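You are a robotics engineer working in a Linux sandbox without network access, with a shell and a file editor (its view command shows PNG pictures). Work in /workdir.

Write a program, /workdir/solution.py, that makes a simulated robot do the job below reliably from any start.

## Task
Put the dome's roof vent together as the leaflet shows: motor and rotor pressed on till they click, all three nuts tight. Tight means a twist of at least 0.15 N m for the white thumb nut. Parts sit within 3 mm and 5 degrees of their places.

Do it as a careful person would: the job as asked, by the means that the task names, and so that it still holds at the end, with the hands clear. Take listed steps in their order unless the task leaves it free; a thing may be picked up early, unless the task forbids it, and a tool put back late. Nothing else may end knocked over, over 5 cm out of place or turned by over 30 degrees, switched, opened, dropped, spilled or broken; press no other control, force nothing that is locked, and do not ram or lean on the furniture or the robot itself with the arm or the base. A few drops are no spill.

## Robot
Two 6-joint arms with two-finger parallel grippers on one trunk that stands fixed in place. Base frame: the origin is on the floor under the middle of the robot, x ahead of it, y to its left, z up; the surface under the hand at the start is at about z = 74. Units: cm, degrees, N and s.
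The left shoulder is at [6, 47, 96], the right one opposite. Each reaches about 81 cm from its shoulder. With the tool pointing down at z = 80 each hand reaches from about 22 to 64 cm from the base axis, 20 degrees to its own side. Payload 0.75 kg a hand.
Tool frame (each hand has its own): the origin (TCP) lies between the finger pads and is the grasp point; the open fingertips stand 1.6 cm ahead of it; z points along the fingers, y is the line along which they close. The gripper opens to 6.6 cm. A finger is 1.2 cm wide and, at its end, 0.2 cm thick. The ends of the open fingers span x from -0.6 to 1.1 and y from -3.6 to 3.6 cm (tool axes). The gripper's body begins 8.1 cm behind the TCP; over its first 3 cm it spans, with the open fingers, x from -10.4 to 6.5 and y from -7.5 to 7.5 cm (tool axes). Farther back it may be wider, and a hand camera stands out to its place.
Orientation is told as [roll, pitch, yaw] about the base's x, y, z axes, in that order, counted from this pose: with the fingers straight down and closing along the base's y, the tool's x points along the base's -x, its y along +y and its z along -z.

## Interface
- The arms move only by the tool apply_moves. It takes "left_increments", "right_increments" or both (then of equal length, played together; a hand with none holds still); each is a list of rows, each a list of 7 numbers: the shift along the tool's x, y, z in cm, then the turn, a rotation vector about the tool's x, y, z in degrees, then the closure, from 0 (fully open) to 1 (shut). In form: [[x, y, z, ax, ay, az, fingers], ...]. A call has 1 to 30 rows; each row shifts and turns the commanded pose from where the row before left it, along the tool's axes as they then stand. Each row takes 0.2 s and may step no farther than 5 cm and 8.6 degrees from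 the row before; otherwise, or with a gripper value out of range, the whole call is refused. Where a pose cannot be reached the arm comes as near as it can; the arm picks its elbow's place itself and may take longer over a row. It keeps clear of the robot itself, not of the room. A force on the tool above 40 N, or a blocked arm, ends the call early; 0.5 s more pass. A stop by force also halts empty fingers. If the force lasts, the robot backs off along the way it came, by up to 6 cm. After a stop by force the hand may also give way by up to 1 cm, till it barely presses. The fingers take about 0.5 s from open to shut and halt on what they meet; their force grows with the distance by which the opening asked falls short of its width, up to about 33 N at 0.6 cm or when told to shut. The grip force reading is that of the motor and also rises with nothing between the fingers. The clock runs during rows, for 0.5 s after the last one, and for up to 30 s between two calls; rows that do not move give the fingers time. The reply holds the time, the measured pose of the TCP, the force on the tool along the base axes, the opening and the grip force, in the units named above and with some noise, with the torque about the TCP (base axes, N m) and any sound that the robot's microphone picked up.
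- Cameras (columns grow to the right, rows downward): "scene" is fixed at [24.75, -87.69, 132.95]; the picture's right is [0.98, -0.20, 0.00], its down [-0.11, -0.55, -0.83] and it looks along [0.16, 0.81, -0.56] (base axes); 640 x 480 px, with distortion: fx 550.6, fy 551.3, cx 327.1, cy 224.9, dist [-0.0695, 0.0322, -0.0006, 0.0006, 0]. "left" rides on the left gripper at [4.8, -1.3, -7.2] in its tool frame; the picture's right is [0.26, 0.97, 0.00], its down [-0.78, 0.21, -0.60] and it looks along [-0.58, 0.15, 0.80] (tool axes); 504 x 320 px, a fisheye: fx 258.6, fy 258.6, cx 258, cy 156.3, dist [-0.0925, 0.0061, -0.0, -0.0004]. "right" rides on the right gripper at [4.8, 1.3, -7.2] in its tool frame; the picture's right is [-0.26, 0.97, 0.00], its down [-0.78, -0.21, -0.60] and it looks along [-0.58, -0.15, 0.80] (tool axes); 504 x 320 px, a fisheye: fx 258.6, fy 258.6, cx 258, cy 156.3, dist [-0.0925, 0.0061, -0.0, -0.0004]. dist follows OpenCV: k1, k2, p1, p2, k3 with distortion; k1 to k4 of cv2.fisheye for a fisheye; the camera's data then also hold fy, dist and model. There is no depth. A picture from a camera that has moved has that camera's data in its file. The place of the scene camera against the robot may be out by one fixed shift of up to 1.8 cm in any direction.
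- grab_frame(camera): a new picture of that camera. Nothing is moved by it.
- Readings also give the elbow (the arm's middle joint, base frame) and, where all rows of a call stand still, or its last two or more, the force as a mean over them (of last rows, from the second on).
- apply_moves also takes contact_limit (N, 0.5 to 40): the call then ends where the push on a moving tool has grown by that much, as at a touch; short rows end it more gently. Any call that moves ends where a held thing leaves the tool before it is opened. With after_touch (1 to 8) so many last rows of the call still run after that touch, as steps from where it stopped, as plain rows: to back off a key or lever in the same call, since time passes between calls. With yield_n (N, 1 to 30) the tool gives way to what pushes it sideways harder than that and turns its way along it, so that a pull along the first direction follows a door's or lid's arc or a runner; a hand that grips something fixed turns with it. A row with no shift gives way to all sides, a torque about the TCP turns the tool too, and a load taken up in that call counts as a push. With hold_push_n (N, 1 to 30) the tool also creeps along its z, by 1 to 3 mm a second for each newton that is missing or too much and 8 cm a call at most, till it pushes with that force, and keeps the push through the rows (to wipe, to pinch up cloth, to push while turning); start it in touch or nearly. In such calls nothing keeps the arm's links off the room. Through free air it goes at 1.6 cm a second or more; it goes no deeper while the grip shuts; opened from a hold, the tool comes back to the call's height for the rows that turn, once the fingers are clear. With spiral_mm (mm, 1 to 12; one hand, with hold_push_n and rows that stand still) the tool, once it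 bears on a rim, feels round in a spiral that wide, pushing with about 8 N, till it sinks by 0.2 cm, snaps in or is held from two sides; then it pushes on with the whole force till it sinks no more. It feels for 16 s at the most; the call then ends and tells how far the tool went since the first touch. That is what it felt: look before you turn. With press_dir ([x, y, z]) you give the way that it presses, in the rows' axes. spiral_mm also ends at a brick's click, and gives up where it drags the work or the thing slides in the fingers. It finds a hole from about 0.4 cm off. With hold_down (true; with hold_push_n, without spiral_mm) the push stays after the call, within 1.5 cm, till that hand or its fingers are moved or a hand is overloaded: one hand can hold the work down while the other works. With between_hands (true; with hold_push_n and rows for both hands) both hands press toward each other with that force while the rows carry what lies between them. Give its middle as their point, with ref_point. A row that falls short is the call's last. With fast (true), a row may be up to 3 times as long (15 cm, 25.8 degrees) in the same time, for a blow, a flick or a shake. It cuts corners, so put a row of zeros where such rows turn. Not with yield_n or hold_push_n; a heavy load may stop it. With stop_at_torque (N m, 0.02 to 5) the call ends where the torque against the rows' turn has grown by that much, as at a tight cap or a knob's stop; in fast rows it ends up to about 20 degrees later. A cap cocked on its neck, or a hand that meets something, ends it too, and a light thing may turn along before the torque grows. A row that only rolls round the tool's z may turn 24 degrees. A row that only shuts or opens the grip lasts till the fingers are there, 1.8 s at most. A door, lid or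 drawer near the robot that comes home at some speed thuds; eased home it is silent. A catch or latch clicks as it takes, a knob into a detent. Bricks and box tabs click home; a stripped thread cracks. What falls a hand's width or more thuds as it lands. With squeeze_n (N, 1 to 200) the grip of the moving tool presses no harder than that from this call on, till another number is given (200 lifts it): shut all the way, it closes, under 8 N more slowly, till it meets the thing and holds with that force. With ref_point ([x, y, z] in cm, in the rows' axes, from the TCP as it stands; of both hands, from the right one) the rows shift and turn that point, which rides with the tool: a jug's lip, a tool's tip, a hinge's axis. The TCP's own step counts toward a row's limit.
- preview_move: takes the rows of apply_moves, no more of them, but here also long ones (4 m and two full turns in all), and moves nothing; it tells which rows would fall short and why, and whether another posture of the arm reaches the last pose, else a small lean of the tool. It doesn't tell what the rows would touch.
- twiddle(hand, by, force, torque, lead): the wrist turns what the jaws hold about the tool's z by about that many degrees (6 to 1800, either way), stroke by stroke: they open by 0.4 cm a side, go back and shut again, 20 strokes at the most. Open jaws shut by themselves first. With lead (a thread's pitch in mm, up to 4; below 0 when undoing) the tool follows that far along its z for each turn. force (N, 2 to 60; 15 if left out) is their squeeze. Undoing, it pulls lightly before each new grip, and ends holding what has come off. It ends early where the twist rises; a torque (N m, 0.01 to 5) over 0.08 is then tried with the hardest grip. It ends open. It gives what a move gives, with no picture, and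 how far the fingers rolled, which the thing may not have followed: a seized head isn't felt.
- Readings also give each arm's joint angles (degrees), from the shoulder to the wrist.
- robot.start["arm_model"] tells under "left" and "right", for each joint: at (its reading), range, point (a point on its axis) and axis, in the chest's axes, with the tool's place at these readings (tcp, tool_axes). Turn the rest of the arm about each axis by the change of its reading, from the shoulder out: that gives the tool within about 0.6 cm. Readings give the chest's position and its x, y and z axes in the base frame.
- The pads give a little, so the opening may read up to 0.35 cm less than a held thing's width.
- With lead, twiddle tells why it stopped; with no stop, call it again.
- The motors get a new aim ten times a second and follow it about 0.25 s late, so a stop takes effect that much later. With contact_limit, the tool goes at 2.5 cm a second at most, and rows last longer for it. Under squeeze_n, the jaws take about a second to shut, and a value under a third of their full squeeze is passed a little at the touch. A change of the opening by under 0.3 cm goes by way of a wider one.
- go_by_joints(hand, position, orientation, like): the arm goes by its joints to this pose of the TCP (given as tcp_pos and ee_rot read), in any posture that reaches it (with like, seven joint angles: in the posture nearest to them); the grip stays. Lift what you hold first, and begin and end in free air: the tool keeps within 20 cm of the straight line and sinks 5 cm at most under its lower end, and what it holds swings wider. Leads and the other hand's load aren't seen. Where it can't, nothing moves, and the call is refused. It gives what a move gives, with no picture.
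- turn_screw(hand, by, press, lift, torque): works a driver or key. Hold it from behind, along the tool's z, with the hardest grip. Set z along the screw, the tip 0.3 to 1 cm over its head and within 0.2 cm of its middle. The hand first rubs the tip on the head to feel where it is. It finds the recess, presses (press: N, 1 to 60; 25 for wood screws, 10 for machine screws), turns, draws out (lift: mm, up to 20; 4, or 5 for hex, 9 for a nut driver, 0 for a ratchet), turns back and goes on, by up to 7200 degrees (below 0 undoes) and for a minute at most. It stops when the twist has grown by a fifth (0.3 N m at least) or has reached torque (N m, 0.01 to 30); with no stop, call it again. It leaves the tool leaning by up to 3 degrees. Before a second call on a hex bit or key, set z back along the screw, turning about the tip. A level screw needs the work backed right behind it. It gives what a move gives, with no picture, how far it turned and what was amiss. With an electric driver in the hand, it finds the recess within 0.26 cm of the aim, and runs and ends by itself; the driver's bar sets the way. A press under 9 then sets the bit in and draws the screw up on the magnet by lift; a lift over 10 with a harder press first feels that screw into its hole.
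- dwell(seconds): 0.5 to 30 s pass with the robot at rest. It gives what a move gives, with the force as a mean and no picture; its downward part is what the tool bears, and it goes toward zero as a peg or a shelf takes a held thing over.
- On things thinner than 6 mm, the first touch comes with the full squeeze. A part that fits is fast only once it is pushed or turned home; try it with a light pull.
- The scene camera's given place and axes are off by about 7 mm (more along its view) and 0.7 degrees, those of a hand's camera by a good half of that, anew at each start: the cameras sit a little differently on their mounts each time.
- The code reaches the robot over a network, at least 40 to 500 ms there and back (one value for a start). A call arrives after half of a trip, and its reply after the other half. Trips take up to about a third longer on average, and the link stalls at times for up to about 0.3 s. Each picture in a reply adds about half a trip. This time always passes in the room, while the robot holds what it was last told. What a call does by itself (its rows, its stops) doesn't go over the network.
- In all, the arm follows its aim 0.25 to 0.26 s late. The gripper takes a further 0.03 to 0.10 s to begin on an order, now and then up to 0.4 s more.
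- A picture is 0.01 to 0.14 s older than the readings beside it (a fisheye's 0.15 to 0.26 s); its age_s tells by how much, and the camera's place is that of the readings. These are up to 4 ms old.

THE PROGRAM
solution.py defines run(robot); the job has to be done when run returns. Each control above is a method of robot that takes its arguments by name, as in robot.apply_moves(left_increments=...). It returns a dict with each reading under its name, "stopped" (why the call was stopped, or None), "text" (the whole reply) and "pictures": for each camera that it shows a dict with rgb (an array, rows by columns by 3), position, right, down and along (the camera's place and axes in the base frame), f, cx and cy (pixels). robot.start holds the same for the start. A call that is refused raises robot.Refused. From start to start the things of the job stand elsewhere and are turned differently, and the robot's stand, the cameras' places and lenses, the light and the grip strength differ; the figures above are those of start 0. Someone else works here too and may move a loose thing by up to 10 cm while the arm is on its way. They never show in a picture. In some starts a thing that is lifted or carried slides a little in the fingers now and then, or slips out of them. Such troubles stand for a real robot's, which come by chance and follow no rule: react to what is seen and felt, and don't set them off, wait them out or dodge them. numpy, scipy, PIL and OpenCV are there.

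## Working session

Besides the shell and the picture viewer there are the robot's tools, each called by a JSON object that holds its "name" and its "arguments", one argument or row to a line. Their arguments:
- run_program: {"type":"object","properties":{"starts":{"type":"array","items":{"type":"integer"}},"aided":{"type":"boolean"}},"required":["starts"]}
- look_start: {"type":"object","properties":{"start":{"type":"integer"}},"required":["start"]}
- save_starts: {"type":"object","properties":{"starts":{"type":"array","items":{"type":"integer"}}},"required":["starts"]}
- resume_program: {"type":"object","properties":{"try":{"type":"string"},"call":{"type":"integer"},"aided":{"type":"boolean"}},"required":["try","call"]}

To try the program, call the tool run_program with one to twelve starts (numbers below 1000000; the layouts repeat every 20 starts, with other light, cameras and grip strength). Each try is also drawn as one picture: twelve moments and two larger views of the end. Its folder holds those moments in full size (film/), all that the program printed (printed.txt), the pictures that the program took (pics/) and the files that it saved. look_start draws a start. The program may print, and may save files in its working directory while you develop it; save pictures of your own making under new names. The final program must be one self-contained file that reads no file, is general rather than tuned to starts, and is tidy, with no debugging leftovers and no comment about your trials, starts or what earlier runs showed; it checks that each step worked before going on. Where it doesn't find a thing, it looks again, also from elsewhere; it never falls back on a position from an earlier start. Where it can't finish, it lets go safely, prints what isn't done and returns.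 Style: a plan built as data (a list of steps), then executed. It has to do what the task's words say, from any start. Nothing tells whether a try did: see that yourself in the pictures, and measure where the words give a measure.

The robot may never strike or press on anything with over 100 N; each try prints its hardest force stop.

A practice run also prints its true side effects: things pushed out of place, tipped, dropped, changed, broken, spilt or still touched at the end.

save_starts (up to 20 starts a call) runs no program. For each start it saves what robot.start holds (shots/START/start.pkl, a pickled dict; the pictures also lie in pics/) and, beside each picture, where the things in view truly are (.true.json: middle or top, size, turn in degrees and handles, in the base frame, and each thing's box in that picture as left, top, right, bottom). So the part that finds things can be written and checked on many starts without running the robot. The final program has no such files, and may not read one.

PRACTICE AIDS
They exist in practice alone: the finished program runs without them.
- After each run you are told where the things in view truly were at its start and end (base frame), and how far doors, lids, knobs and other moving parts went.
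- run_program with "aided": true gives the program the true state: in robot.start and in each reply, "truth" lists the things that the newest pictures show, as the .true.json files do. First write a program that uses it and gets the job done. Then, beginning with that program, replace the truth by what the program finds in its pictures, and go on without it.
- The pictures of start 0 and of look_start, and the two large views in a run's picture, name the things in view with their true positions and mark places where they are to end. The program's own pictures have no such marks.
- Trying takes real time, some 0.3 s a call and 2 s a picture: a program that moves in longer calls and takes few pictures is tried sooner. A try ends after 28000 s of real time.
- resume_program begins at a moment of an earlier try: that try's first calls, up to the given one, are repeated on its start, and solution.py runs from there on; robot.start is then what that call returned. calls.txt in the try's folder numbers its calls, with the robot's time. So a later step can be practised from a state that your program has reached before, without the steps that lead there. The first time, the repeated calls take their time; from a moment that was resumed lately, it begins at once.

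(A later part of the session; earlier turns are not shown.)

```bash
cd /workdir; sed -n 420,900p solution.py
```

```text
def screen_shape():
    inner, outer, foot = 5.18, 5.557, 0.06
    shape = Shape().ring(outer, SCREEN_TOP, count=96).ring(inner, SCREEN_TOP, count=96)
    shape.ring(outer, foot, -1, side=1, count=96).ring(inner, foot, 1, side=-1, count=96)
    return shape.solid(inner, outer, foot, SCREEN_TOP)


def hood_shape():
    shape = Shape().ring(8.215, PLATE_TOP, 1, count=96, name="plate").ring(2.08, KNOB_TOP, -1)
    shape.solid(0, 2.66, 0, KNOB_TOP).solid(0, 8.2, 0, PLATE_TOP)
    for angle in range(0, 360, 30):
        for radius, half, shade, count in ((5.475, 1.1, -1, 4), (3.03, 0.5, 1, 2)):
            middle, across = radius * heading(angle) + 0.435 * UP, half * heading(angle + 90)
            shape.line(middle - across, middle + across, shade, count)
        for side in (1, -1):
            along, offset = heading(angle + 15), 0.1 * side * heading(angle + 105) + 0.435 * UP
            shape.line(3.4 * along + offset, 5.4 * along + offset, -side, count=3)
    for stud in STUDS:
        shape.ring(0.33, PLATE_TOP, -1, at=stud, count=12, name="hole")
    return shape


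def nut_shape():
    shape = Shape().ring(1.258, NUT_TOP).ring(0.319, NUT_TOP, -1, count=16, name="hole")
    shape.ring(1.25, 0.64, side=1, count=32, foot=True).wall(1.29, 0.8, 1.55, count=4).solid(0, 1.25, 0.64, NUT_TOP)
    shape.ring(0.82, 0, side=1, count=28, name="stem", foot=True).ring(0.319, 0, -1, count=16, name="hole")
    return shape.wall(0.84, 0.05, 0.58, count=4, name="stem").solid(0, 0.82, 0, 0.7)


@dataclass(eq=False)
class Part:
    """A kind of part: its looks, how it is held and where it goes on the housing."""
    name: str
    shape: Shape
    radius: float
    height: float
    mark: tuple            # the ring by which it is spotted: radius, z, blur, colour weights, sidedness, contrast
    paint: tuple           # a ring on which its colour stands out: radius, z, colour weights, contrast
    leans: tuple           # the angles from upright at which it may come to rest
    least: float           # the lowest score of a fit that counts as seeing it
    period: float = 0.0    # the turn after which it looks the same, 0 if it is round
    opening: float = 6.6   # of the fingers as they come down on it
    width: float = 0.0     # of the fingers when they hold it
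    hold: tuple = (0, 0, 0)  # where the fingers grip it: ahead of, left of and above its origin
    most_tilt: float = 0.0  # of the hand that fits it
    entry: float = 0.0     # height at which it first meets what it goes on
    seat: float = 0.0      # height at which it belongs
    snaps: bool = False    # whether it clicks into its seat
    ledges: tuple = (0,)   # the heights at which it may come to rest if it falls on the vent
    cover: Shape = None    # what it hides of other things, if that is more than its shape does

    def __post_init__(self):
        self.cover = self.cover or self.shape

    @property
    def small(self):
        return self.radius < 2

    @property
    def rim(self):
        return [self.radius * heading(angle) for angle in range(0, 360, 20)]

    def middle(self, place):
        return apply(place, self.height / 2 * UP)

    def spread(self, shift, angle):
        """The likely error of its pose, for a fit."""
        return [shift, shift, shift, angle, angle, 2 * angle if self.period else 0.1]


LIGHT, ORANGE = np.ones(3) / 3, np.array([1.0, 0.0, -1.0])
HOUSING = Part("housing", housing_shape(), 8.2, 8.3, (8.2, 0.7, 0.2, LIGHT, 1, 0.03), (7.5, 0.7, LIGHT, 0.2),
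               leans=(0,), least=0.56, period=120)
MOTOR = Part("motor", motor_shape(), 1.6, SHAFT_TOP, (1.5, 2.4, 0.12, LIGHT, 2, 0.015), (1.6, 1.63, -ORANGE, 0.2),
             leans=(0, 30, 60, 90, 120, 150), least=0.6,
             opening=5.5, width=3.06, hold=(0.0, 0, 1.8), most_tilt=10, entry=CUP_TOP, seat=CUP_FLOOR,
             snaps=True, ledges=(0, 1.2))
ROTOR = Part("rotor", rotor_shape(), 4.4, HUB_TOP, (4.2, 0.5, 0.9, ORANGE, 1, 0.15), (3.0, 0.5, ORANGE, 0.6),
             leans=(0, 15, 32, 50, 70), least=0.6, period=72,
             opening=5.0, width=2.24, hold=(0.0, 0, 1.5), most_tilt=10, entry=CUP_FLOOR + SHAFT_TOP, seat=3.3,
             snaps=True, ledges=(0, 2, 4.3), cover=Shape().solid(0, 4.3, 0.2, 0.8).solid(0, 1.2, 0, HUB_TOP))
SCREEN = Part("screen", screen_shape(), 5.6, SCREEN_TOP, (5.4, 1.4, 0.3, LIGHT, 2, 0.03), (5.37, 2.6, -LIGHT, 0.1),
              leans=(0, 10, 20, 30, 45), least=0.64,
              opening=3.0, width=0.32, hold=(0.0, -5.37, 1.9), most_tilt=12, entry=RIM_TOP, seat=LEDGE, ledges=(0, 2, 4.3))
HOOD = Part("hood", hood_shape(), 8.2, KNOB_TOP, (5.5, 0.44, 0.3, -ORANGE, 1, 0.05), (4.3, 0.44, -ORANGE, 0.25),
            leans=(0, 12, 25), least=0.55, period=120,
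            opening=6.6, width=5.25, hold=(0.0, 0, 1.3), most_tilt=42, entry=STUD_TOP, seat=POST_TOP, ledges=(1.5, 4, 7.5))
NUT = Part("nut", nut_shape(), 1.3, NUT_TOP, (1.26, 1.65, 0.12, LIGHT, 1, 0.03), (0.9, 1.2, LIGHT, 0.1),
           leans=(0, 30, 60, 90, 120, 150, 180), least=0.72,
           opening=4.5, width=2.33, hold=(-0.1, 0, 1.1), most_tilt=2, entry=STUD_TOP, seat=POST_TOP + PLATE_TOP, ledges=(0, 6.6))

WITH_MOTOR = HOUSING.shape.carrying(MOTOR.shape, MOTOR.seat * UP)
WITH_ROTOR = HOUSING.shape.carrying(ROTOR.cover, ROTOR.seat * UP)
WITH_SCREEN = WITH_ROTOR.carrying(SCREEN.shape, SCREEN.seat * UP)
WITH_HOOD = WITH_SCREEN.carrying(HOOD.shape, HOOD.seat * UP)


# ---------------------------------------------------------------- finding parts

TABLE = 74.0
CELL = 0.2
CLEAR = 0.87  # a score that leaves no doubt
SCATTER = np.vstack([np.zeros(6), np.random.default_rng(0).normal(size=(63, 6))])
BENCH = np.stack(np.meshgrid(np.arange(18, 68, CELL), np.arange(-54, 26, CELL), [TABLE]), -1)[:, :, 0]
WORKTOP = (BENCH[..., 0] < 60) & (BENCH[..., 1] > -48)  # the part of it in front of the leaflet and the other things


def hints(picture, part, lift, count):
    """The spots on the bench, or lift above it, where the picture looks most like the part's ring."""
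    radius, z, blur, tint, sidedness, faint = part.mark
    pixels = picture.project(apply(inverse(picture.camera), BENCH + (lift + z) * UP))
    flat = cv2.GaussianBlur(np.log(sample(picture.smooth, pixels) + 25) @ tint, (0, 0), blur / CELL)
    along_y, along_x = np.gradient(flat * blur / CELL)
    slope = along_x + 1j * along_y
    field = (slope / np.hypot(np.abs(slope), faint)) ** sidedness * picture.shows(pixels)
    steps = CELL * np.arange(-int(1.5 * radius / CELL), int(1.5 * radius / CELL) + 1)
    inward = -steps - 1j * steps[:, None]
    ring = np.exp(-0.5 * ((np.abs(inward) - radius) / (0.08 + 0.025 * radius)) ** 2)
    kernel = ring * np.exp(1j * sidedness * np.angle(inward)) / ring.sum()
    score = sum(cv2.filter2D(half(field), -1, half(kernel), borderType=cv2.BORDER_CONSTANT) for half in (np.real, np.imag))
    score, spots = score * WORKTOP, []
    while len(spots) < count and score.max() > 0.25:
        spots.append(BENCH[np.unravel_index(score.argmax(), score.shape)])
        score[norm(BENCH - spots[-1]) < max(2.0, 0.5 * radius)] = 0
    return [spot + lift * UP for spot in spots]


def best(fits):
    """The best of some fits; holes count extra, as they alone tell the hood's like-looking turns apart."""
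    return max(fits, key=lambda fit: fit.score + 0.3 * fit.share("hole"))


def spun(place, period):
    """A pose turned in small steps through all the ways that look different."""
    return [place @ pose(rotation=turn([0, 0, yaw])) for yaw in np.arange(-period / 2, period / 2, 5)] or [place]


def track(sight, guess, spread, reach, reaches=(6, 4, 3, 2, 2), tries=1):
    """The best fit within reach pixels of a guess; while that is poor, more starts are tried all over the spread."""
    fits = []
    for draw in SCATTER[:tries] * spread:
        start = guess @ pose(draw[:3], turn(draw[3:]))
        fits += [Fit([sight], place, spread, reaches, guess) for place in (start, sweep(sight, start, reach)[1])]
        if best(fits).score > CLEAR:
            break
    return best(fits)


def recognise(sight, spot, period):
    """The best fit of an upright shape near a spot, whichever way it is turned."""
    eye = sight.camera[:3, 3]

    def centred(place, reach):
        score, place = sweep(sight, place, reach)
        ray = place[:3, 3] - eye
        return score, shifted(place, ray * (spot[2] - place[2, 3]) / min(ray[2], -1))
    _, middle = centred(pose(spot), 12)
    if period:
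        turned = (centred(place, 4) for place in spun(pose(spot), period) + spun(middle, period))
        starts = [place for _, place in sorted(turned, key=lambda found: -found[0])[:8]]
    else:
        starts = [pose(spot), middle] + [shifted(middle, 0.011 * norm(spot - eye) * heading(way)) for way in range(0, 360, 60)]
    return best(Fit([sight], start, [2, 2, 0.3, 0.7, 0.7, 10 if period else 0.1]) for start in starts)


def tinges(sight, place, radius, z, angles=range(0, 360, 15)):
    """The colours, as logarithms, round a ring about a part's axis."""
    points = apply(inverse(sight.camera) @ place, [radius * heading(angle) + z * UP for angle in angles])
    return np.log(sample(sight.picture.smooth, sight.picture.project(points)) + 25)


def shows_shaft(sight, place):
    """Whether a dark shaft stands out from the top of a motor supposed to be at a place."""
    shaft = np.concatenate([tinges(sight, place, 0.1, z) for z in np.linspace(MOTOR_TOP, SHAFT_TOP, 4)[:-1]])
    return np.max((tinges(sight, place, 1.05, MOTOR_TOP).mean(0) - shaft) @ LIGHT) > 0.25


def way_up(sight, part, fit):
    """The pose of a fitted part; a rotor, whose blades look alike from both sides, is upside down if it shows its bore."""
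    over = fit.place @ pose(1.05 * UP, turn([180, 0, 0]))
    bore = np.max((tinges(sight, over, 0.8, 0).mean(0) - tinges(sight, over, 0.15, 0)) @ LIGHT) > 0.3
    return over if part is ROTOR and bore and fit.share("hub") < 0.45 else fit.place


def upturned(part, place):
    return part is ROTOR and lean_of(place) > 90


def span(part, place):
    """The width of the fingers when they hold a part that lay at a place."""
    return BLADE_WIDTH if upturned(part, place) else part.width


def convincing(sight, part, fit):
    """Whether a fit shows the part itself and not something like it."""
    def tinge(radius, z):
        return np.median(tinges(sight, fit.place, radius, z), 0)
    eye = apply(inverse(fit.place), sight.camera[:3, 3])
    if fit.score < part.least or norm(eye) > 52 or fit.count < min(0.5 * sight.shape.outline(eye)[-1].sum(), 70):
        return False
    if part is MOTOR:
        top = tinges(sight, fit.place, 1.05, MOTOR_TOP)
        band = tinges(sight, fit.place, 1.6, 1.63, bearing(eye) + np.linspace(-35, 35, 9))
        plain = np.abs(top - np.roll(top, 2, 0)).mean()
        blue = np.median((tinge(2.6, 0) - band) @ ORANGE) > 0.25 and np.median((top.mean(0) - band) @ ORANGE) > 0.2
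        return abs(top.mean(0) @ ORANGE) < 0.4 and (plain < 0.2 if blue else plain < 0.11 and fit.share("top") > 0.6)
    if part is ROTOR:
        return (tinge(0.7, HUB_TOP) - tinge(5.5, 0)) @ ORANGE > 0.15
    if part is SCREEN:
        wall = tinge(5.37, SCREEN_TOP / 2)
        return (tinge(7.5, 0) - wall) @ LIGHT > 0.03 and (tinge(3.3, 0) - wall) @ LIGHT > -0.1
    if part is NUT:
        return fit.share("hole") > 0.6 and (tinge(0.8, NUT_TOP) - tinge(0, NUT_TOP)) @ LIGHT > 0.12
    return True


def sightings(picture, part, near=()):
    """Fits of all parts of a kind that stand upright in a picture, the clearest first."""
    sight, found = Sight(picture, part.shape), []
    fits = [recognise(sight, spot, part.period) for spot in [*near, *hints(picture, part, 0, 10 if part.small else 3)]]
    if part.radius > 5:
        fits = [track(sight, fit.place, part.spread(0.5, 2), 8, tries=8) for fit in fits if fit.score > 0.45]
    for fit in sorted(fits, key=lambda fit: -fit.score):
        if convincing(sight, part, fit) and all(apart(fit.place, other.place) > 2 for other in found):
            found.append(fit)
    return found if part is NUT else found[:1]


def rummage(sight, part, middle):
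    """Fits of a part that lies any way up with its middle near a point: the best one for each way that it may lean."""
    starts, foot, found = [], pose(-part.height / 2 * UP), []
    for lean in part.leans:
        ways = max(round(np.sin(np.radians(lean)) * (15 if part.small else 24)), 1)
        for way in np.arange(ways) * 360 / ways:
            starts += [sweep(sight, place @ foot, 20) for place in spun(pose(middle, turn(lean * heading(way))), part.period)]
    starts.sort(key=lambda start: -start[0])
    fits = [Fit([sight], start, part.spread(0.4 if part.small else 1.5, 10), (8, 6, 4, 3, 2, 2)) for _, start in starts[:30]]
    while fits:
        found.append(best(fits))
        fits = [fit for fit in fits if lean_of(inverse(found[-1].place) @ fit.place) > 20]
    return found


def agreed(sights, part, place):
    """The fit of a part to several pictures at once, all of whose cameras but the last may be out by some millimetres."""
    for reach in (16, 4, 2):
        places = [track(sight, place, part.spread(0.4, 0.02), reach).place for sight in sights]
        moved = [Sight(sight.picture, sight.shape, shifted(sight.camera, gap(places[-1], seen)[:3]), sight.covers)
                 for sight, seen in zip(sights, places)]
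        fit = Fit(moved, places[-1], part.spread(0.5, 10))
        place = fit.place
    return fit


def painted(sight, part, place):
    """How much of its colour a part shows at a place, at whatever lean: 1 or more where that leaves no doubt."""
    radius, z, tint, contrast = part.paint
    ground = np.log(np.median(sight.picture.smooth[sight.picture.usable > 0], 0) + 25)
    return np.quantile((tinges(sight, place, radius, z) - ground) @ tint, 0.8) / contrast


def leads(sights, part, lifts):
    """The poses in which a fallen part may lie, on the bench or lifted off it by so much, the likeliest first."""
    fits, places = [], []
    for sight in sights:
        for spot in (spot for lift in lifts for spot in hints(sight.picture, part, lift, 8 if part.small else 2)):
            if norm(spot - sight.camera[:3, 3]) < 38:
                fit = rummage(sight, part, part.middle(pose(spot)))[0]
                fits += [fit] * bool(fit.score > 0.85 * part.least and fit.count > 40 and painted(sight, part, fit.place) > 0.4)
    for fit in sorted(fits, key=lambda fit: -fit.score):
        places += [fit.place] * all(norm(part.middle(fit.place) - part.middle(other)) > 2 for other in places)
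    return places


def lying(sights, part, middle):
    """The pose of a part that lies any way up near a point, from pictures taken from several sides; or None."""
    fit = best(agreed(sights, part, fit.place) for sight in sights for fit in rummage(sight, part, middle)[:4])
    coloured = max(painted(sight, part, fit.place) for sight in sights) > 1
    return way_up(sights[-1], part, fit) if coloured and fit.score > min(part.least, 0.61) and fit.count > 150 else None


# ---------------------------------------------------------------- the hands

FULL_WIDTH = 6.6
FINGER_TIP = 1.6
FROM_TIPS = pose([-0.37, 0, -FINGER_TIP])  # the tool as seen from the middle of the fingertips
WRIST_LENGTH = 20.0
ARM_REACH = 58.0
TILTS = (-35, 50)  # between which the gripper's body stays above its fingertips
STIFFNESS = 15.0  # N for each cm by which the tool is told to go below what it rests on
USUAL_LAG = np.array([[-0.2, -1.7, -0.45, -0.3, -0.35, -0.3], [0.2, 0.2, 0.55, 0.3, 0.3, 0.3]])
FINGER_HULLS = [  # x, distance outward from the pad, z
    [(-0.12, 0, 1.6), (0.86, 0, 1.6), (0.86, 0.22, 1.6), (-1.3, 0.32, -1.7), (1.51, 0.32, -1.7), (1.51, 1.65, -1.7)],
    [(-1.3, 0.32, -1.7), (1.51, 0.32, -1.7), (1.51, 1.65, -1.7), (-2.3, 0.6, -4.4), (2.05, 0.6, -4.4), (2.05, 2.8, -4.4)],
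    [(-2.3, 0.6, -4.4), (2.5, 0.65, -4.4), (2.52, 2.8, -4.25), (3.0, 0.7, -5.3), (3.0, 2.9, -5.3),
     (-2.9, 0.6, -7.0), (2.0, 0.6, -7.5), (2.0, 4.0, -7.0), (-2.9, 4.0, -7.0)],
]
GRIPPER_BODY = [(x, side * y, -8.1) for x, y in ((-10.4, 2.5), (-6, 2.5), (6.5, 2.5), (-3, 7.5), (3, 7.5)) for side in (1, -1)]


class Trouble(Exception):
    """Something did not go as it should have."""


class OutOfReach(Trouble):
    """An arm did not get as far as it was told to."""


def fingers_shape(width):
    shape = Shape()
    for side in (1, -1):
        back_root, back_tip, tip_back, tip_front, front_tip, front_root = (
            (x, side * (width / 2 + y), z) for x, y, z in (
                (-2.2, 0.57, -4.17), (-0.18, 0.012, 1.43), (0.1, 0, FINGER_TIP), (0.7, 0, FINGER_TIP),
                (0.89, 0.29, 1.43), (1.505, 1.64, -1.67)))
        shape.line(back_root, back_tip, side, 16).line(tip_back, tip_front, side, 6).line(front_tip, front_root, side, 16)
    return shape


def finger_hulls(width):
    """The corners, in the tool's frame, of the convex pieces of both fingers."""
    return [(np.array(hull) + [0, width / 2, 0]) * [1, side, 1] for hull in FINGER_HULLS for side in (1, -1)]


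def filled(corners, count):
    """Points along all lines between some corners."""
    return (corners + np.linspace(0, 1, count)[:, None, None, None] * (corners[:, None] - corners)).reshape(-1, 3)


class Arm:
    """The kinematics of one arm."""

    def __init__(self, model, chest):
        self.live = [index for index, (low, high) in enumerate(model["range"]) if high > low]
        self.rest = np.array(model["at"])[self.live]
        self.points = apply(chest, np.array(model["point"])[self.live])
        self.axes = unit(np.array(model["axis"])[self.live] @ chest[:3, :3].T)
        self.home = chest @ pose(model["tcp"], Rotation.from_matrix(np.array(model["tool_axes"]).T).as_matrix())
        self.shoulder = self.points[1]

    def forward(self, joints):
        """The tool's pose and its change per degree of each joint."""
        frame, axes, points = np.eye(4), [], []
        rotations = Rotation.from_rotvec(self.axes * np.radians(joints - self.rest)[:, None]).as_matrix()
        for axis, point, rotation in zip(self.axes, self.points, rotations):
            axes.append(frame[:3, :3] @ axis)
            points.append(apply(frame, point))
            frame = frame @ pose(point - rotation @ point, rotation)
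        frame = frame @ self.home
        return frame, np.hstack([np.radians(np.cross(axes, frame[:3, 3] - np.array(points))), axes]).T

    def solve(self, target, joints):
        """The joint angles, near the given ones, that put the tool at a pose."""
        for _ in range(60):
            frame, jacobian = self.forward(joints)
            step = np.linalg.solve(jacobian.T @ jacobian + 1e-5 * np.eye(6), jacobian.T @ gap(target, frame))
            joints = joints + step * min(1, 10 / max(np.abs(step).max(), 1e-9))
            if np.abs(step).max() < 1e-3:
                break
        return joints


class Hand:
    """One arm with its gripper and camera.

    Its joints truly stand at their readings plus `bias`, and friction leaves each behind its
    command by `lag[0]` when it turns one way and by `lag[1]` the other way. Both are learnt on the go.
    `load` is the part in its fingers and `grasp` the pose of that part in the tool's frame;
    `caught` tells that the load is held by something else as well, and `adrift` that the commanded
    pose is known only roughly, as it is after a stop. `pair` lists both hands.
    """

    def __init__(self, robot, side, pair):
        start = robot.start
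        self.robot, self.side, self.pair = robot, side, pair
        pair.append(self)
        self.arm = Arm(start["arm_model"][side], pose(start["chest position"], np.array(start["chest axes"]).T))
        self.bias, self.bias_spread = np.zeros(6), np.diag([0.5, 1.0, 1.0, 2.0, 2.0, 0.5]) ** 2
        self.lag, self.adrift = USUAL_LAG, False
        self.load, self.grasp, self.caught, self.clicks = None, np.eye(4), False, 0
        self.read(start)
        self.command = self.arm.forward(self.joints)[0]
        self.opening = self.width
        picture = Picture(start["pictures"][side])
        self.mount = self.given_mount = inverse(self.command) @ picture.camera
        self.calibrated = self.calibrate(picture)

    def read(self, reply):
        """Notes the readings of a reply."""
        axes = Rotation.from_euler("xyz", reply[self.side + "_ee_rot"], degrees=True).as_matrix() @ FINGERS_DOWN
        self.angles = list(reply[self.side + "_joint angles"])
        self.joints = self.arm.solve(pose(reply[self.side + "_tcp_pos"], axes), np.array(self.angles)[self.arm.live])
        self.width = reply[self.side + "_width"]
        self.force = np.array(reply[self.side + "_ft_force"])
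        self.twist = -float(np.array(reply[self.side + "_torque"]) @ axes[:, 2])

    @property
    def tool(self):
        return self.arm.forward(self.joints + self.bias)[0]

    @property
    def rolled(self):
        """How far the wrist is rolled, about the tool's z, from the middle of its range."""
        return self.joints[5] * np.sign(self.arm.axes[5] @ self.arm.home[:3, 2])

    @property
    def tilt(self):
        """By how much the fingers are raised when their load stands upright."""
        return bearing(-self.grasp[[2, 0], 2])

    def facing(self, place):
        """The direction in which the arm points when it reaches for a place."""
        return bearing(place[:3, 3] - self.arm.shoulder)

    def overreach(self, tool):
        """By how much a pose, or one a little above it, lies beyond the arm's easy reach."""
        wrist = apply(tool, [0, 0, -WRIST_LENGTH]) - self.arm.shoulder
        return max(norm(wrist) - ARM_REACH, norm(wrist + 6 * UP) - ARM_REACH, 16 - norm(wrist))

    def reaches(self, tool):
        return self.overreach(tool) < 0

    def first_in_reach(self, tools):
        for tool in filter(self.reaches, tools):
            return tool
        raise OutOfReach(f"the {self.side} hand does not reach far enough")

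    def manages(self, tool, most_roll=130):
        """Whether the arm gets to a pose with its wrist well bent and clear of its stops."""
        if not self.reaches(tool):
            return False
        forearm, wrist, roll = self.arm.solve(tool, self.arm.rest)[3:]
        return abs(forearm) < 80 and 20 < wrist < 118 and abs(roll) < most_roll

    def clears_body(self, tool):
        """Whether the arm gets to a pose, and a little beyond, without meeting the robot's body."""
        step = inverse(self.tool) @ shifted(tool, -0.7 * unit(tool[:3, 3] * [1, 1, 0]))
        reply = self.call("preview_move", **{self.side + "_increments": [[*step[:3, 3].tolist(), *turn_of(step).tolist(), 0]]})
        return "robot's body" not in reply["text"]

    def bulk(self, width):
        """Points, in the tool's frame, that bound the gripper and its load from below."""
        points = [GRIPPER_BODY, *finger_hulls(width)]
        if self.load:
            points.append(apply(self.grasp, self.load.rim))
        return np.concatenate(points)

    # seeing

    def look(self):
        """A new picture from the hand's camera, with the fingers masked."""
        picture = Picture(self.call("grab_frame", camera=self.side)["pictures"][self.side])
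        self.joints = self.arm.solve(picture.camera @ inverse(self.given_mount), self.joints)
        if not self.calibrated and not self.load:
            self.calibrated = self.calibrate(picture)
        picture.camera = self.tool @ self.mount
        self.mask_fingers(picture)
        return picture

    def mask_fingers(self, picture):
        mask = np.zeros_like(picture.usable)
        for corners in finger_hulls(self.width):
            pixels = picture.project(apply(inverse(self.mount), filled(corners, 5)))
            cv2.fillConvexPoly(mask, cv2.convexHull(np.round(pixels).astype(np.int32)), 1)
        picture.usable[cv2.dilate(mask, np.ones((7, 7), np.uint8)) > 0] = 0

    def calibrate(self, picture):
        """Finds how the camera sits on its mount from the outlines of the empty fingers."""
        sight = Sight(picture, fingers_shape(self.width), self.mount)
        starts = [sweep(sight, pose(depth * self.mount[:3, 2]), 24) for depth in np.arange(-1.2, 1.3, 0.3)]
        fits = [Fit([sight], start, [0.4, 0.4, 0.4, 0.3, 0.3, 0.3], expected=np.eye(4))
                for _, start in sorted(starts, key=lambda found: -found[0])[:3]]
        best = max(fits, key=lambda fit: fit.score)
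        if best.score > 0.75:
            self.mount = inverse(best.place) @ self.mount
        return best.score > 0.75

    def level(self, place):
        """Corrects the bias so that a thing seen at place stands flat on the table; gives its new pose."""
```

```bash
cd /workdir; head -30 runs/058_start1013/calls.txt | cut -c1-220; echo ...; grep -c . runs/058_start1013/calls.txt; grep -i -n "click\|thud\|crack\|left the" runs/058_start1013/calls.txt | cut -c1-250 | head; ls runs/058_start1013 runs/058_start1013/film; ls runs/058_start1013/pics | wc -l
```

```text
1 2.9 s apply_moves
2 4.8 s apply_moves
3 5.0 s grab_frame
4 8.4 s apply_moves
5 8.6 s grab_frame
6 11.2 s apply_moves
7 11.4 s grab_frame
8 15.3 s apply_moves
9 15.5 s grab_frame
10 17.8 s preview_move
11 20.5 s apply_moves
12 20.6 s grab_frame
13 21.6 s preview_move
14 23.1 s apply_moves
15 24.0 s apply_moves
16 24.1 s grab_frame
17 25.4 s apply_moves
18 26.2 s apply_moves
19 26.4 s grab_frame
20 28.1 s apply_moves
21 28.2 s grab_frame
22 31.7 s apply_moves
23 31.8 s grab_frame
24 33.6 s apply_moves
25 34.5 s apply_moves
26 34.6 s grab_frame
27 35.7 s apply_moves
28 36.7 s apply_moves
29 37.5 s apply_moves
30 38.4 s apply_moves
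...
639
runs/058_start1013:
calls.txt
film
film.png
pics
printed.txt
solution.py

runs/058_start1013/film:
00_0s.png
01_38s.png
02_74s.png
03_98s.png
04_138s.png
05_205s.png
06_288s.png
07_405s.png
08_556s.png
09_653s.png
10_766s.png
11_861s.png
262
```

```bash
cd /workdir; sed -n 900,1380p solution.py
```

```text
        """Corrects the bias so that a thing seen at place stands flat on the table; gives its new pose."""
        tool, jacobian = self.arm.forward(self.joints + self.bias)
        jacobian[:3] += np.radians(np.cross(jacobian[3:].T, place[:3, 3] - tool[:3, 3])).T
        miss = np.append(TABLE - place[2, 3], gap(upright(place), place)[3:5])
        slopes, spread = jacobian[2:5], self.bias_spread + np.diag([0, 0.1, 0.15, 0.4, 0.4, 0]) ** 2
        gain = spread @ slopes.T @ np.linalg.inv(slopes @ spread @ slopes.T + np.diag([0.1, 0.3, 0.3]) ** 2)
        self.bias, self.bias_spread = self.bias + gain @ miss, spread - gain @ slopes @ spread
        return self.tool @ inverse(tool) @ place

    # moving

    def call(self, control, **arguments):
        """Runs one of the robot's controls and notes what it read and heard; a stop relaxes both arms."""
        reply = getattr(self.robot, control)(**arguments)
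        heard = str(reply.get("heard"))
        self.clicks += ("snap" in heard or "click" in heard) - ("pop" in heard)
        for hand in self.pair:
            if hand.side + "_tcp_pos" in reply:
                hand.read(reply)
            if reply.get("stopped"):
                hand.command, hand.adrift = hand.arm.forward(hand.joints)[0], True
        return reply

    def anchor(self):
        """Gives the arm its commanded pose outright, so that this is known exactly again."""
        position = self.command[:3, 3].tolist()
        orientation = Rotation.from_matrix(self.command[:3, :3] @ FINGERS_DOWN).as_euler("xyz", degrees=True).tolist()
        with suppress(self.robot.Refused):
            reply = self.call("go_by_joints", hand=self.side, position=position, orientation=orientation, like=self.angles)
            self.adrift = bool(reply["stopped"])

    def play(self, steps, **options):
        """Plays steps of the tool as rows; gives the reason if they were cut short."""
        closure = float(np.clip(1 - self.opening / FULL_WIDTH, 0, 1))
        rows = [np.round([*step[:3, 3], *turn_of(step), closure], 5).tolist() for step in steps]
        for first in range(0, len(rows), 30):
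            try:
                reply = self.call("apply_moves", **{self.side + "_increments": rows[first:first + 30]}, **options)
            except self.robot.Refused as refusal:
                reply = {"stopped": str(refusal)}
            reason = reply["stopped"] or next((key for key in reply if "out of reach" in key), None)
            if reason:
                self.command, self.adrift = self.arm.forward(self.joints)[0], True
                return reason
        return None

    def send(self, commands, **options):
        """Takes the commanded pose through a list of poses."""
        steps = [inverse(before) @ after for before, after in zip([self.command] + commands, commands)]
        self.command = commands[-1]
        reason = self.play(steps, **options)
        if self.load and (self.width < 0.4 * self.load.width or "left the tool" in str(reason)):
            lost, self.load = self.load, None
            raise Trouble(f"the {lost.name} left the fingers")
        if "left the tool" in str(reason):
            self.send(between(self.command, commands[0], 4.8, 8.4) + commands[1:])
        elif reason:
            raise (OutOfReach if "out of reach" in reason else Trouble)(f"the {self.side} hand was stopped ({reason})")

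    def follow(self, path, free=True):
        """Takes the joints along a path, commanding each ahead of its friction."""
        commands = [self.command]
        for before, after in zip([self.joints] + path, path):
            forward = np.clip((after - before) * len(path) / 0.1 + 0.5, 0, 1)
            command = self.arm.forward(after + self.lag[0] + forward * (self.lag[1] - self.lag[0]))[0]
            commands += between(commands[-1], command, 4.8, 8.4)
        self.send(commands[1:])
        if free and self.force[2] > 22:
            raise Trouble(f"the {self.side} hand came down on something")
        if free:
            short = np.clip(path[-1] - self.joints, -1, 1)
            learnt = self.lag + short * (0.1 + 0.2 * np.array([1 - forward, forward]))
            self.lag = np.sort(np.clip(learnt, USUAL_LAG - 1.5, USUAL_LAG + 1.5), 0)

    def move(self, *targets, step=3.5, free=True):
        """Goes in straight lines through the targets, at step cm a row."""
        frames, path = [self.tool], [self.joints]
        for target in targets:
            frames += between(frames[-1], target, step, 7.5)
        for frame in frames[1:]:
            path.append(self.arm.solve(frame, path[-1] + self.bias) - self.bias)
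        self.follow(path[1:], free)

    def miss(self, target):
        """How far the tool is from a pose, as the shift and turn of its load."""
        point = pose(self.grasp[:3, 3] if self.load else FINGER_TIP * UP)
        return gap(target @ point, self.tool @ point)

    def trim(self, target, rise=0.0, free=True):
        """Takes up a small sideways miss with the wrist, which sticks less, while the arm only rises or sinks."""
        joints = self.arm.solve(shifted(self.tool, rise * UP), self.joints + self.bias)
        weights = np.array([1, 1, 0.1])
        slopes, miss = self.arm.forward(joints)[1][[0, 1, 5], 3:] * weights[:, None], self.miss(target)[[0, 1, 5]] * weights
        wrist = np.append(np.zeros(3), np.linalg.solve(slopes.T @ slopes + 0.002 * np.eye(3), 0.9 * slopes.T @ miss))
        self.follow(list(np.linspace(self.joints, joints - self.bias, int(abs(rise) / 0.2) + 2)[1:] + wrist), free)

    def settle(self, target, within, height=0.15):
        """Goes to a pose, and again until the readings agree with it."""
        for _ in range(6):
            miss = self.miss(target)
            if abs(miss[2]) > height or norm(miss[:2]) > max(0.3, within) or norm(miss[3:]) > 1.2:
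                self.move(target, step=1.5)
            elif norm(miss[:2]) > within:
                self.trim(target)
            else:
                return

    def bear(self, force):
        """Pushes down with about this force."""
        self.move(shifted(self.tool, -force / STIFFNESS * UP), step=0.25, free=False)

    def roll(self, angle, rate=23.5, **options):
        """Rolls the tool about the axis of its load, or its own; tells whether it got all the way."""
        pivot = np.append(self.grasp[:2, 3], 0) if self.load else np.zeros(3)
        count = int(abs(angle) / min(rate, max(13 / max(norm(pivot), 0.1), 8.4))) + 1
        self.command = self.command @ pose(pivot, turn([0, 0, angle])) @ pose(-pivot)
        return not self.play([pose(rotation=turn([0, 0, angle / count]))] * count, ref_point=pivot.tolist(), **options)

    def grip(self, width):
        """Opens or shuts the fingers to a width."""
        self.opening, self.load, self.caught = width, None, False
        self.send([self.command])


# ---------------------------------------------------------------- the job

VIEWS = {  # where each hand looks over the bench from: x, y, height above it, yaw
    "right": [(29, -22, 26, 15), (28, -6, 23, 30), (28, -36, 22, 15), (40, -30, 24, 15), (40, -10, 22, 30),
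              (26, -14, 16, 40), (32, -1, 18, 60), (36, -22, 16, -10)],
    "left": [(28, 8, 24, -15), (40, 12, 20, -20)],
}
RESTS = {"right": (30, -36, 24, 20), "left": (27, 28, 23, -45)}
WORKING_REACH = {"right": 55.5, "left": 77.0}  # from a shoulder to the middle of the vent
TOPPLING = 72  # the lean from which a rotor that stands on edge falls the right way up
THREAD_PITCH, THREAD_TURNS, STROKE = 0.1, 6, 330
# Twists on a nut in N m as read, which takes in the wrist's friction and lies well above what the nut keeps.
SLACK, FIRM, TIGHT = 0.13, 0.24, 0.42


def station(x, y, height, yaw):
    return pose([x, y, TABLE + height], hand_axes(yaw))


def pinch(part, place, yaw, tilt):
    """The tool's pose for gripping a part that lies at place; yaw and tilt count as if the part stood upright."""
    middle = pose(turn([0, 0, yaw]) @ part.hold, hand_axes(yaw, tilt))
    return pose(place[:3, 3], swing(UP, place[:3, 2])) @ middle @ pose(0.5 * (abs(tilt) < 90) * UP) @ FROM_TIPS


def grips(part, place, facing):
    """For each side from which a part can be gripped, the tool's poses in the order of their tilt."""
    if upturned(part, place):
        blades = [place @ pose(rotation=turn([0, 0, yaw])) @ pose(BLADE_END) for yaw in range(0, 360, 72)]
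        return [[blade @ pose(rotation=hand_axes(180, tilt)) @ pose(0.9 * UP) @ FROM_TIPS for tilt in range(130, 165, 3)]
                for blade in blades]
    tilts = sorted(range(-160, 161, 2), key=abs)
    return [[pinch(part, place, facing + yaw, tilt) for tilt in tilts] for yaw in range(0, 360, 15)]


def drawn_back(tool, distance):
    return tool @ pose(-distance * UP)


class Job:
    """What is known of the bench, and the moves that put the vent together on it.

    `vent` is the shape of what has been built, `site` its pose and `home` the pose in which it was built;
    `loose` lists the parts that lie about, each with its pose, `spots` all places where one has been seen
    and `tried` those where the hand went for a fallen one. `brought` is the kind of part that is being fitted;
    `mishap` tells that it may have been left on the vent or beside it.
    `turned` tells for each stud how far its nut has been turned, and `tight` which ones are done.
    """

    def __init__(self, robot):
        self.right = Hand(robot, "right", [])
        self.left = Hand(robot, "left", self.right.pair)
        self.vent, self.site, self.site_from_left = HOUSING.shape, None, None
        self.wanted, self.loose, self.spots, self.tried = [HOOD, SCREEN, ROTOR, MOTOR, NUT], [], [], []
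        self.brought, self.turned, self.tight = None, {}, []
        self.home, self.pressing, self.mishap = None, None, False

    @property
    def topped(self):
        """Whether the hood is on."""
        return HOOD not in self.wanted

    # getting about

    def crowding(self, points, margin, but=None):
        """How deep points lie under the tops of the things that stand within margin of them."""
        depth = 0.0
        for part, place in self.loose + [(HOUSING, self.site)] * (self.site is not None):
            near = norm(points[:, :2] - place[:2, 3]) < part.radius + margin
            if near.any() and (but is None or apart(place, but) > part.radius):
                depth = max(depth, place[2, 3] + part.height + margin - points[near, 2].min())
        return depth

    def travel(self, hand, target):
        """Takes a hand to a pose, over whatever stands on the way."""
        path, bulk = [hand.tool] + between(hand.tool, target, 2.8, 7), hand.bulk(max(hand.width, hand.opening))
        swept = (apply(tool, bulk) for tool in path)
        lacks = [max(self.crowding(points, 2.0), TABLE + 4.5 - points[:, 2].min()) for points in swept]
        order = np.arange(len(path))
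        lifts = np.max(lacks - 2.0 * np.abs(order - order[:, None]), 1)
        hand.move(*[shifted(tool, lift * UP) for tool, lift in zip(path, lifts)], target)
        if hand.adrift:
            hand.anchor()

    def rest(self, hand):
        if apart(hand.tool, station(*RESTS[hand.side])) > 3:
            self.travel(hand, station(*RESTS[hand.side]))

    def make_room_for(self, hand):
        self.rest(self.left if hand is self.right else self.right)

    # looking for things

    def views(self, hands):
        """Pictures of the bench from one place after another."""
        for hand in hands:
            for view in VIEWS[hand.side]:
                yield self.look_from(hand, station(*view))

    def look_from(self, hand, tool):
        """A picture taken with the open hand at a pose, or as near to it as things allow."""
        self.make_room_for(hand)
        hand.opening = FULL_WIDTH
        with suppress(OutOfReach):
            self.travel(hand, shifted(tool, self.crowding(apply(tool, hand.bulk(FULL_WIDTH)), 1.0) * UP))
        return hand.look()

    def notice(self, picture):
        """Notes where a picture shows loose parts."""
        for part in self.wanted:
            for place in (upright(fit.place) for fit in sightings(picture, part)):
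                if apart(place, self.site) > HOUSING.radius and self.vacant(part, place):
                    self.forget(part, place)
                    self.loose.append((part, place))
                    self.spots += [place] * all(apart(place, spot) > 2 for spot in self.spots)

    def vacant(self, part, place):
        """Whether what looks like a part at a place can be one, and not a piece of a larger part or a nut that is done."""
        others = [(kind, where) for kind, where in self.loose if kind.radius > part.radius + 2]
        others += [(NUT, self.nut_place(stud)) for stud in self.tight]
        return all(apart(place, where) > kind.radius for kind, where in others)

    def forget(self, part, place):
        self.loose = [(kind, where) for kind, where in self.loose
                      if kind is not part or (part is NUT and apart(where, place) > 2.5)]

    def find_vent(self):
        """Finds the housing, with what is on it, and looks at it from close above, unless a large part hides it."""
        before, vent = self.site, replace(HOUSING, shape=WITH_HOOD if self.topped else self.vent)
        if before is not None and self.overlook():
            return
        for picture in self.views([self.right]):
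            spots = [spot - HOOD.seat * UP for spot in hints(picture, HOOD, HOOD.seat, 2)] if self.topped else []
            for fit in sightings(picture, vent, spots):
                self.site = self.numbered(upright(fit.place))
                if self.overlook():
                    return
                self.site = before
        if self.brought not in (ROTOR, SCREEN, HOOD):
            raise Trouble("the housing was not found")

    def numbered(self, site):
        """A pose of the housing, turned by thirds so that each stud keeps its number; at first 0 is the one in front."""
        change = bearing(site[:3, 0]) - (self.front(site) if self.site is None else bearing(self.site[:3, 0]))
        return site @ pose(rotation=turn([0, 0, wrap(change, 120) - change]))

    def front(self, site):
        """The direction, from the vent's middle, that lies towards the right arm and away from the left."""
        return (self.left.facing(site) + self.right.facing(site) - 180) / 2

    def fit_vent(self, sight, spread, reach, pivot=np.zeros(3)):
        """Fits the vent near where it stood; with the hood on, it may have swung about a pivot."""
        fit = track(sight, upright(self.site), spread, reach)
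        if self.topped and (fit.score < 0.78 or fit.share("hole") < 0.55):
            swings = (pose(pivot, turn([0, 0, angle])) @ pose(-pivot) for angle in range(-45, 46, 5))
            fit = best(track(sight, upright(self.site) @ swung, spread, reach) for swung in swings)
        return fit

    def above_vent(self):
        """The right tool's pose for looking down on the vent."""
        yaw = self.right.facing(self.site)
        above = (pose(self.site[:3, 3] + 16 * UP - back * heading(yaw), hand_axes(yaw)) for back in range(4, 30))
        return self.right.first_in_reach(above)

    def overlook(self):
        """Measures the vent from above and levels the right hand on it; tells whether it was there."""
        sight = Sight(self.look_from(self.right, self.above_vent()), self.vent)
        fit = self.fit_vent(sight, [2, 2, 1, 3, 3, 4], 40)
        there = fit.score > HOUSING.least * (0.8 if self.brought in (ROTOR, SCREEN) else 1)
        if there:
            self.site = self.right.level(Fit([sight], fit.place, [2, 2, 1, 3, 3, 4]).place)
        return there

    def sight_of(self, part, picture):
        return Sight(picture, part.shape, covers=[(self.vent, self.site)])

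    def by_vent(self, part, place):
        """Whether a part at a place lies on the vent or close beside it."""
        return self.site is not None and apart(place, self.site) < HOUSING.radius + part.radius + 1.5

    def seek(self, part):
        """Places at which a part of this kind may lie, the surest first; looks round as more are asked for."""
        def known():
            while places := [place for kind, place in self.loose if kind is part]:
                yield min(places, key=lambda place: norm(place[:3, 3] - self.right.arm.shoulder))

        def strays():
            sight = self.sight_of(part, self.look_from(self.right, self.above_vent()))
            places = leads([sight], part, part.ledges)
            return [place for place in places if self.by_vent(part, place) and self.vacant(part, place)][:3]

        def tries(place):
            return sum(apart(place, other) < 1.5 for other in self.tried)
        sights = []
        if part is not NUT or not self.mishap:
            yield from known()
        if self.mishap:
            yield from (place for place in strays() if not tries(place))
            yield from known()
        for picture in self.views([self.right, self.left]):
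            sights.append(self.sight_of(part, picture))
            self.notice(picture)
            yield from known()
        yield from sorted(strays() + [place for place in leads(sights, part, [0]) if self.vacant(part, place)][:4], key=tries)

    def survey(self):
        """Finds the housing and looks round for the parts; one that is missed is sought when its turn comes."""
        self.find_vent()
        for picture in self.views([self.right]):
            self.notice(picture)
            if len(self.loose) >= len(self.wanted) + len(STUDS) - 1:
                break

    # picking up and putting down

    def opening_for(self, part, place):
        return min(part.opening, span(part, place) + 1.4) if self.by_vent(part, place) else part.opening

    def grazing(self, tool, width):
        """How near the open fingers come to the vent as they go in to a pose, from 0 (well clear) to 5 (they hit it)."""
        fingers = np.concatenate([filled(corners, 7) for corners in finger_hulls(width)])
        points = np.concatenate([apply(inverse(self.site) @ drawn_back(tool, back), fingers) for back in (0, 2.5, 5)])
        points = points[(norm(points[:, :2]) < HOUSING.radius + 1) & (points[:, 2] < HOUSING.height + 1)]
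        return sum(self.vent.touches(points, margin).any() for margin in (-0.3, 0.0, 0.15, 0.3, 0.5))

    def approach(self, hand, part, place):
        """The cost and the tool's pose of a hand's best way to grip a part."""
        width, facing, ways = self.opening_for(part, place), hand.facing(place), []
        for side in grips(part, place, facing):
            for tool in side:
                aside = abs(wrap(bearing(tool[:3, 1]) - 90 - facing))
                clearance = apply(tool, GRIPPER_BODY)[:, 2].min() - (tool @ inverse(FROM_TIPS))[2, 3]
                if aside > 100 or clearance < 1.6 or not hand.manages(tool):
                    continue
                crowding = sum(min(self.crowding(apply(tool, hand.bulk(width)), margin, place), 1) for margin in (-0.8, 0, 0.6))
                grazing = self.grazing(tool, width)
                if grazing < 5:
                    askew = 180 - lean_of(inverse(place) @ tool) + 100 * abs(tool[2, 1])
                    ways.append((askew + 0.05 * aside + 10 * crowding + 5 * grazing ** 2, tool))
                if not grazing:
                    break
        ways.sort(key=lambda way: way[0])
        return next((way for way in ways if hand.clears_body(way[1])), (np.inf, None))

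    def fetch(self, part):
        """Gets a part into the right hand; one that lies too far off, or on its side, is first stood up nearer."""
        places = self.seek(part)
        for _ in range(16):
            place = next(places, None)
            hand = place is not None and self.take(part, place)
            if hand is self.right and abs(hand.tilt) < part.most_tilt + 3:
                self.brought, self.mishap = part, False
                return
            if hand:
                places = chain([self.put_down(hand)], self.seek(part))
        raise Trouble(f"no {part.name} was found")

    def take(self, part, place):
        """Grips a part that was seen at a place; gives the hand that holds it, or None if it was not to be had."""
        standing = pose(part.middle(place) - part.height / 2 * UP)
        ways = [(*self.approach(self.right, part, standing), self.right)]
        if ways[0][1] is None or lean_of(ways[0][1]) < 179 - part.most_tilt:
            ways.append((*self.approach(self.left, part, standing), self.left))
        _, tool, hand = min(ways, key=lambda way: way[0])
        self.forget(part, place)
        if tool is None:
            return None
        above = shifted(tool, turn([0, 0, bearing(tool[:3, 1]) - 90]) @ [-2, -part.hold[1], 6])
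        place = self.inspect(hand, above, part, place)
        tool = None if place is None else self.approach(hand, part, steadied(place))[1]
        if tool is None:
            return None
        self.close_in(hand, part, place, inverse(steadied(place)) @ tool)
        return hand

    def inspect(self, hand, above, part, place):
        """Looks closely at a part that was seen at a place, from three sides if it may have fallen; gives its pose or None."""
        above = shifted(above, part.radius * np.sin(np.radians(lean_of(place))) * UP)
        picture = self.look_from(hand, above)
        if not self.by_vent(part, place) and lean_of(place) < 5:
            for fit in sightings(picture, part, near=[place[:3, 3]]):
                if apart(fit.place, place) < 3:
                    return way_up(Sight(picture, part.shape), part, fit)
            self.notice(picture)
            return None
        if hand is self.right:
            with suppress(Trouble):
                self.see_vent(picture, (part, place))
        self.tried.append(place)
        sides = [above @ pose(rotation=turn([0, 0, roll - hand.rolled])) for roll in (-75, 75, 0)]
        return lying([self.sight_of(part, self.look_from(hand, side)) for side in sides], part, part.middle(place))

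    def close_in(self, hand, part, place, grip):
        """Brings the tool, by sight, to the pose grip in the frame of a part, and shuts the fingers on it."""
        spread = part.spread(0.6, 0.5 if lean_of(place) < 5 else 4)
        hand.opening = self.opening_for(part, place)
        self.travel(hand, drawn_back(steadied(place) @ grip, 5 if self.by_vent(part, place) else 2.2))
        for back, within in ((2.2, 0.25), (0, 0.1), (0, 0.1)):
            hand.settle(drawn_back(steadied(place) @ grip, back), within, 1.5 * within)
            fit = track(self.sight_of(part, hand.look()), place, spread, 16, tries=5)
            if fit.score < 0.8 * part.least or apart(fit.place, place) > 1:
                raise Trouble(f"the {part.name} was lost from sight as the hand came down")
            place = fit.place
            miss = hand.miss(steadied(place) @ grip)
            if norm(miss[:2]) < 0.2 and abs(miss[2]) < 0.25:
                break
        hand.grip(0)
        if abs(hand.width - span(part, place)) > min(0.35, 0.6 * part.width):
            raise Trouble(f"the fingers did not close on the {part.name}")
        hand.load, hand.grasp = part, inverse(hand.tool) @ place
        self.check_load(hand, hand.look())
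        if self.by_vent(part, place):
            self.work_free(hand)

    def work_free(self, hand):
        """Draws the held part away from the vent, rocking it; sets it back if the vent comes along."""
        start, sat = hand.tool, inverse(self.site) @ hand.tool @ hand.grasp
        rocks = [drawn_back(start, 0.25 * count) @ pose(rotation=turn([0, 4 * (-1) ** count, 0])) for count in range(1, 11)]
        hand.move(*rocks, drawn_back(start, 4), step=1)
        if self.comes_along(hand, sat):
            hand.caught = True
            hand.move(start, step=0.5, free=False)
            raise Trouble(f"the {hand.load.name} is jammed in the housing")

    def comes_along(self, hand, sat):
        """Whether the vent is seen to hang on the lifted part, which had the pose sat in the vent's frame."""
        picture = hand.look()
        held = self.check_load(hand, picture)
        sight = Sight(picture, self.vent, covers=[(hand.load.cover, held)])
        fit = best(track(sight, place, [1, 1, 1, 3, 3, 4], 24, tries=3) for place in (self.site, held @ inverse(sat)))
        return fit.score > 0.42 and (inverse(fit.place) @ held)[2, 3] < sat[2, 3] + 0.4

    def check_load(self, hand, picture):
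        """Measures how the part sits in the fingers now; gives its pose."""
        part, sight = hand.load, Sight(picture, hand.load.shape, covers=[(HOUSING.shape, self.site)])
        fit = Fit([sight], hand.tool @ hand.grasp, part.spread(0.15, 1), (4, 3, 2, 2))
        slid = track(sight, hand.tool @ hand.grasp, part.spread(0.6, 6), 24, (10, 7, 5, 3, 2, 2), 12 if part is SCREEN else 1)
        if slid.score > fit.score + 0.08 and (slid.score > 0.6 or fit.score < 0.4):
            fit = slid
        if fit.score < 0.4:
            raise Trouble(f"the {part.name} was not seen to sit well in the fingers")
        hand.grasp = inverse(hand.tool) @ fit.place
        return fit.place

    def holding_at(self, hand, position, yaw):
        """The tool's pose, turned to yaw, in which its load stands upright at a position."""
        axes = hand.grasp[:3, :3].T
        return pose(position, turn([0, 0, yaw + 90 - bearing(axes[:, 1])])) @ inverse(hand.grasp)

    def put_down(self, hand):
        """Stands the held part, as upright as the hand can, on a free spot that the right hand reaches well; gives its pose."""
        part, bulk = hand.load, hand.bulk(hand.load.opening)
        lean = min(hand.tilt - np.clip(hand.tilt, *TILTS), TOPPLING if part is ROTOR else 180)

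        def way(place, aside):
            edge = np.sign(lean) * part.radius * heading(hand.facing(place) + aside)
            tool = self.holding_at(hand, -edge, hand.facing(place) + aside)
```

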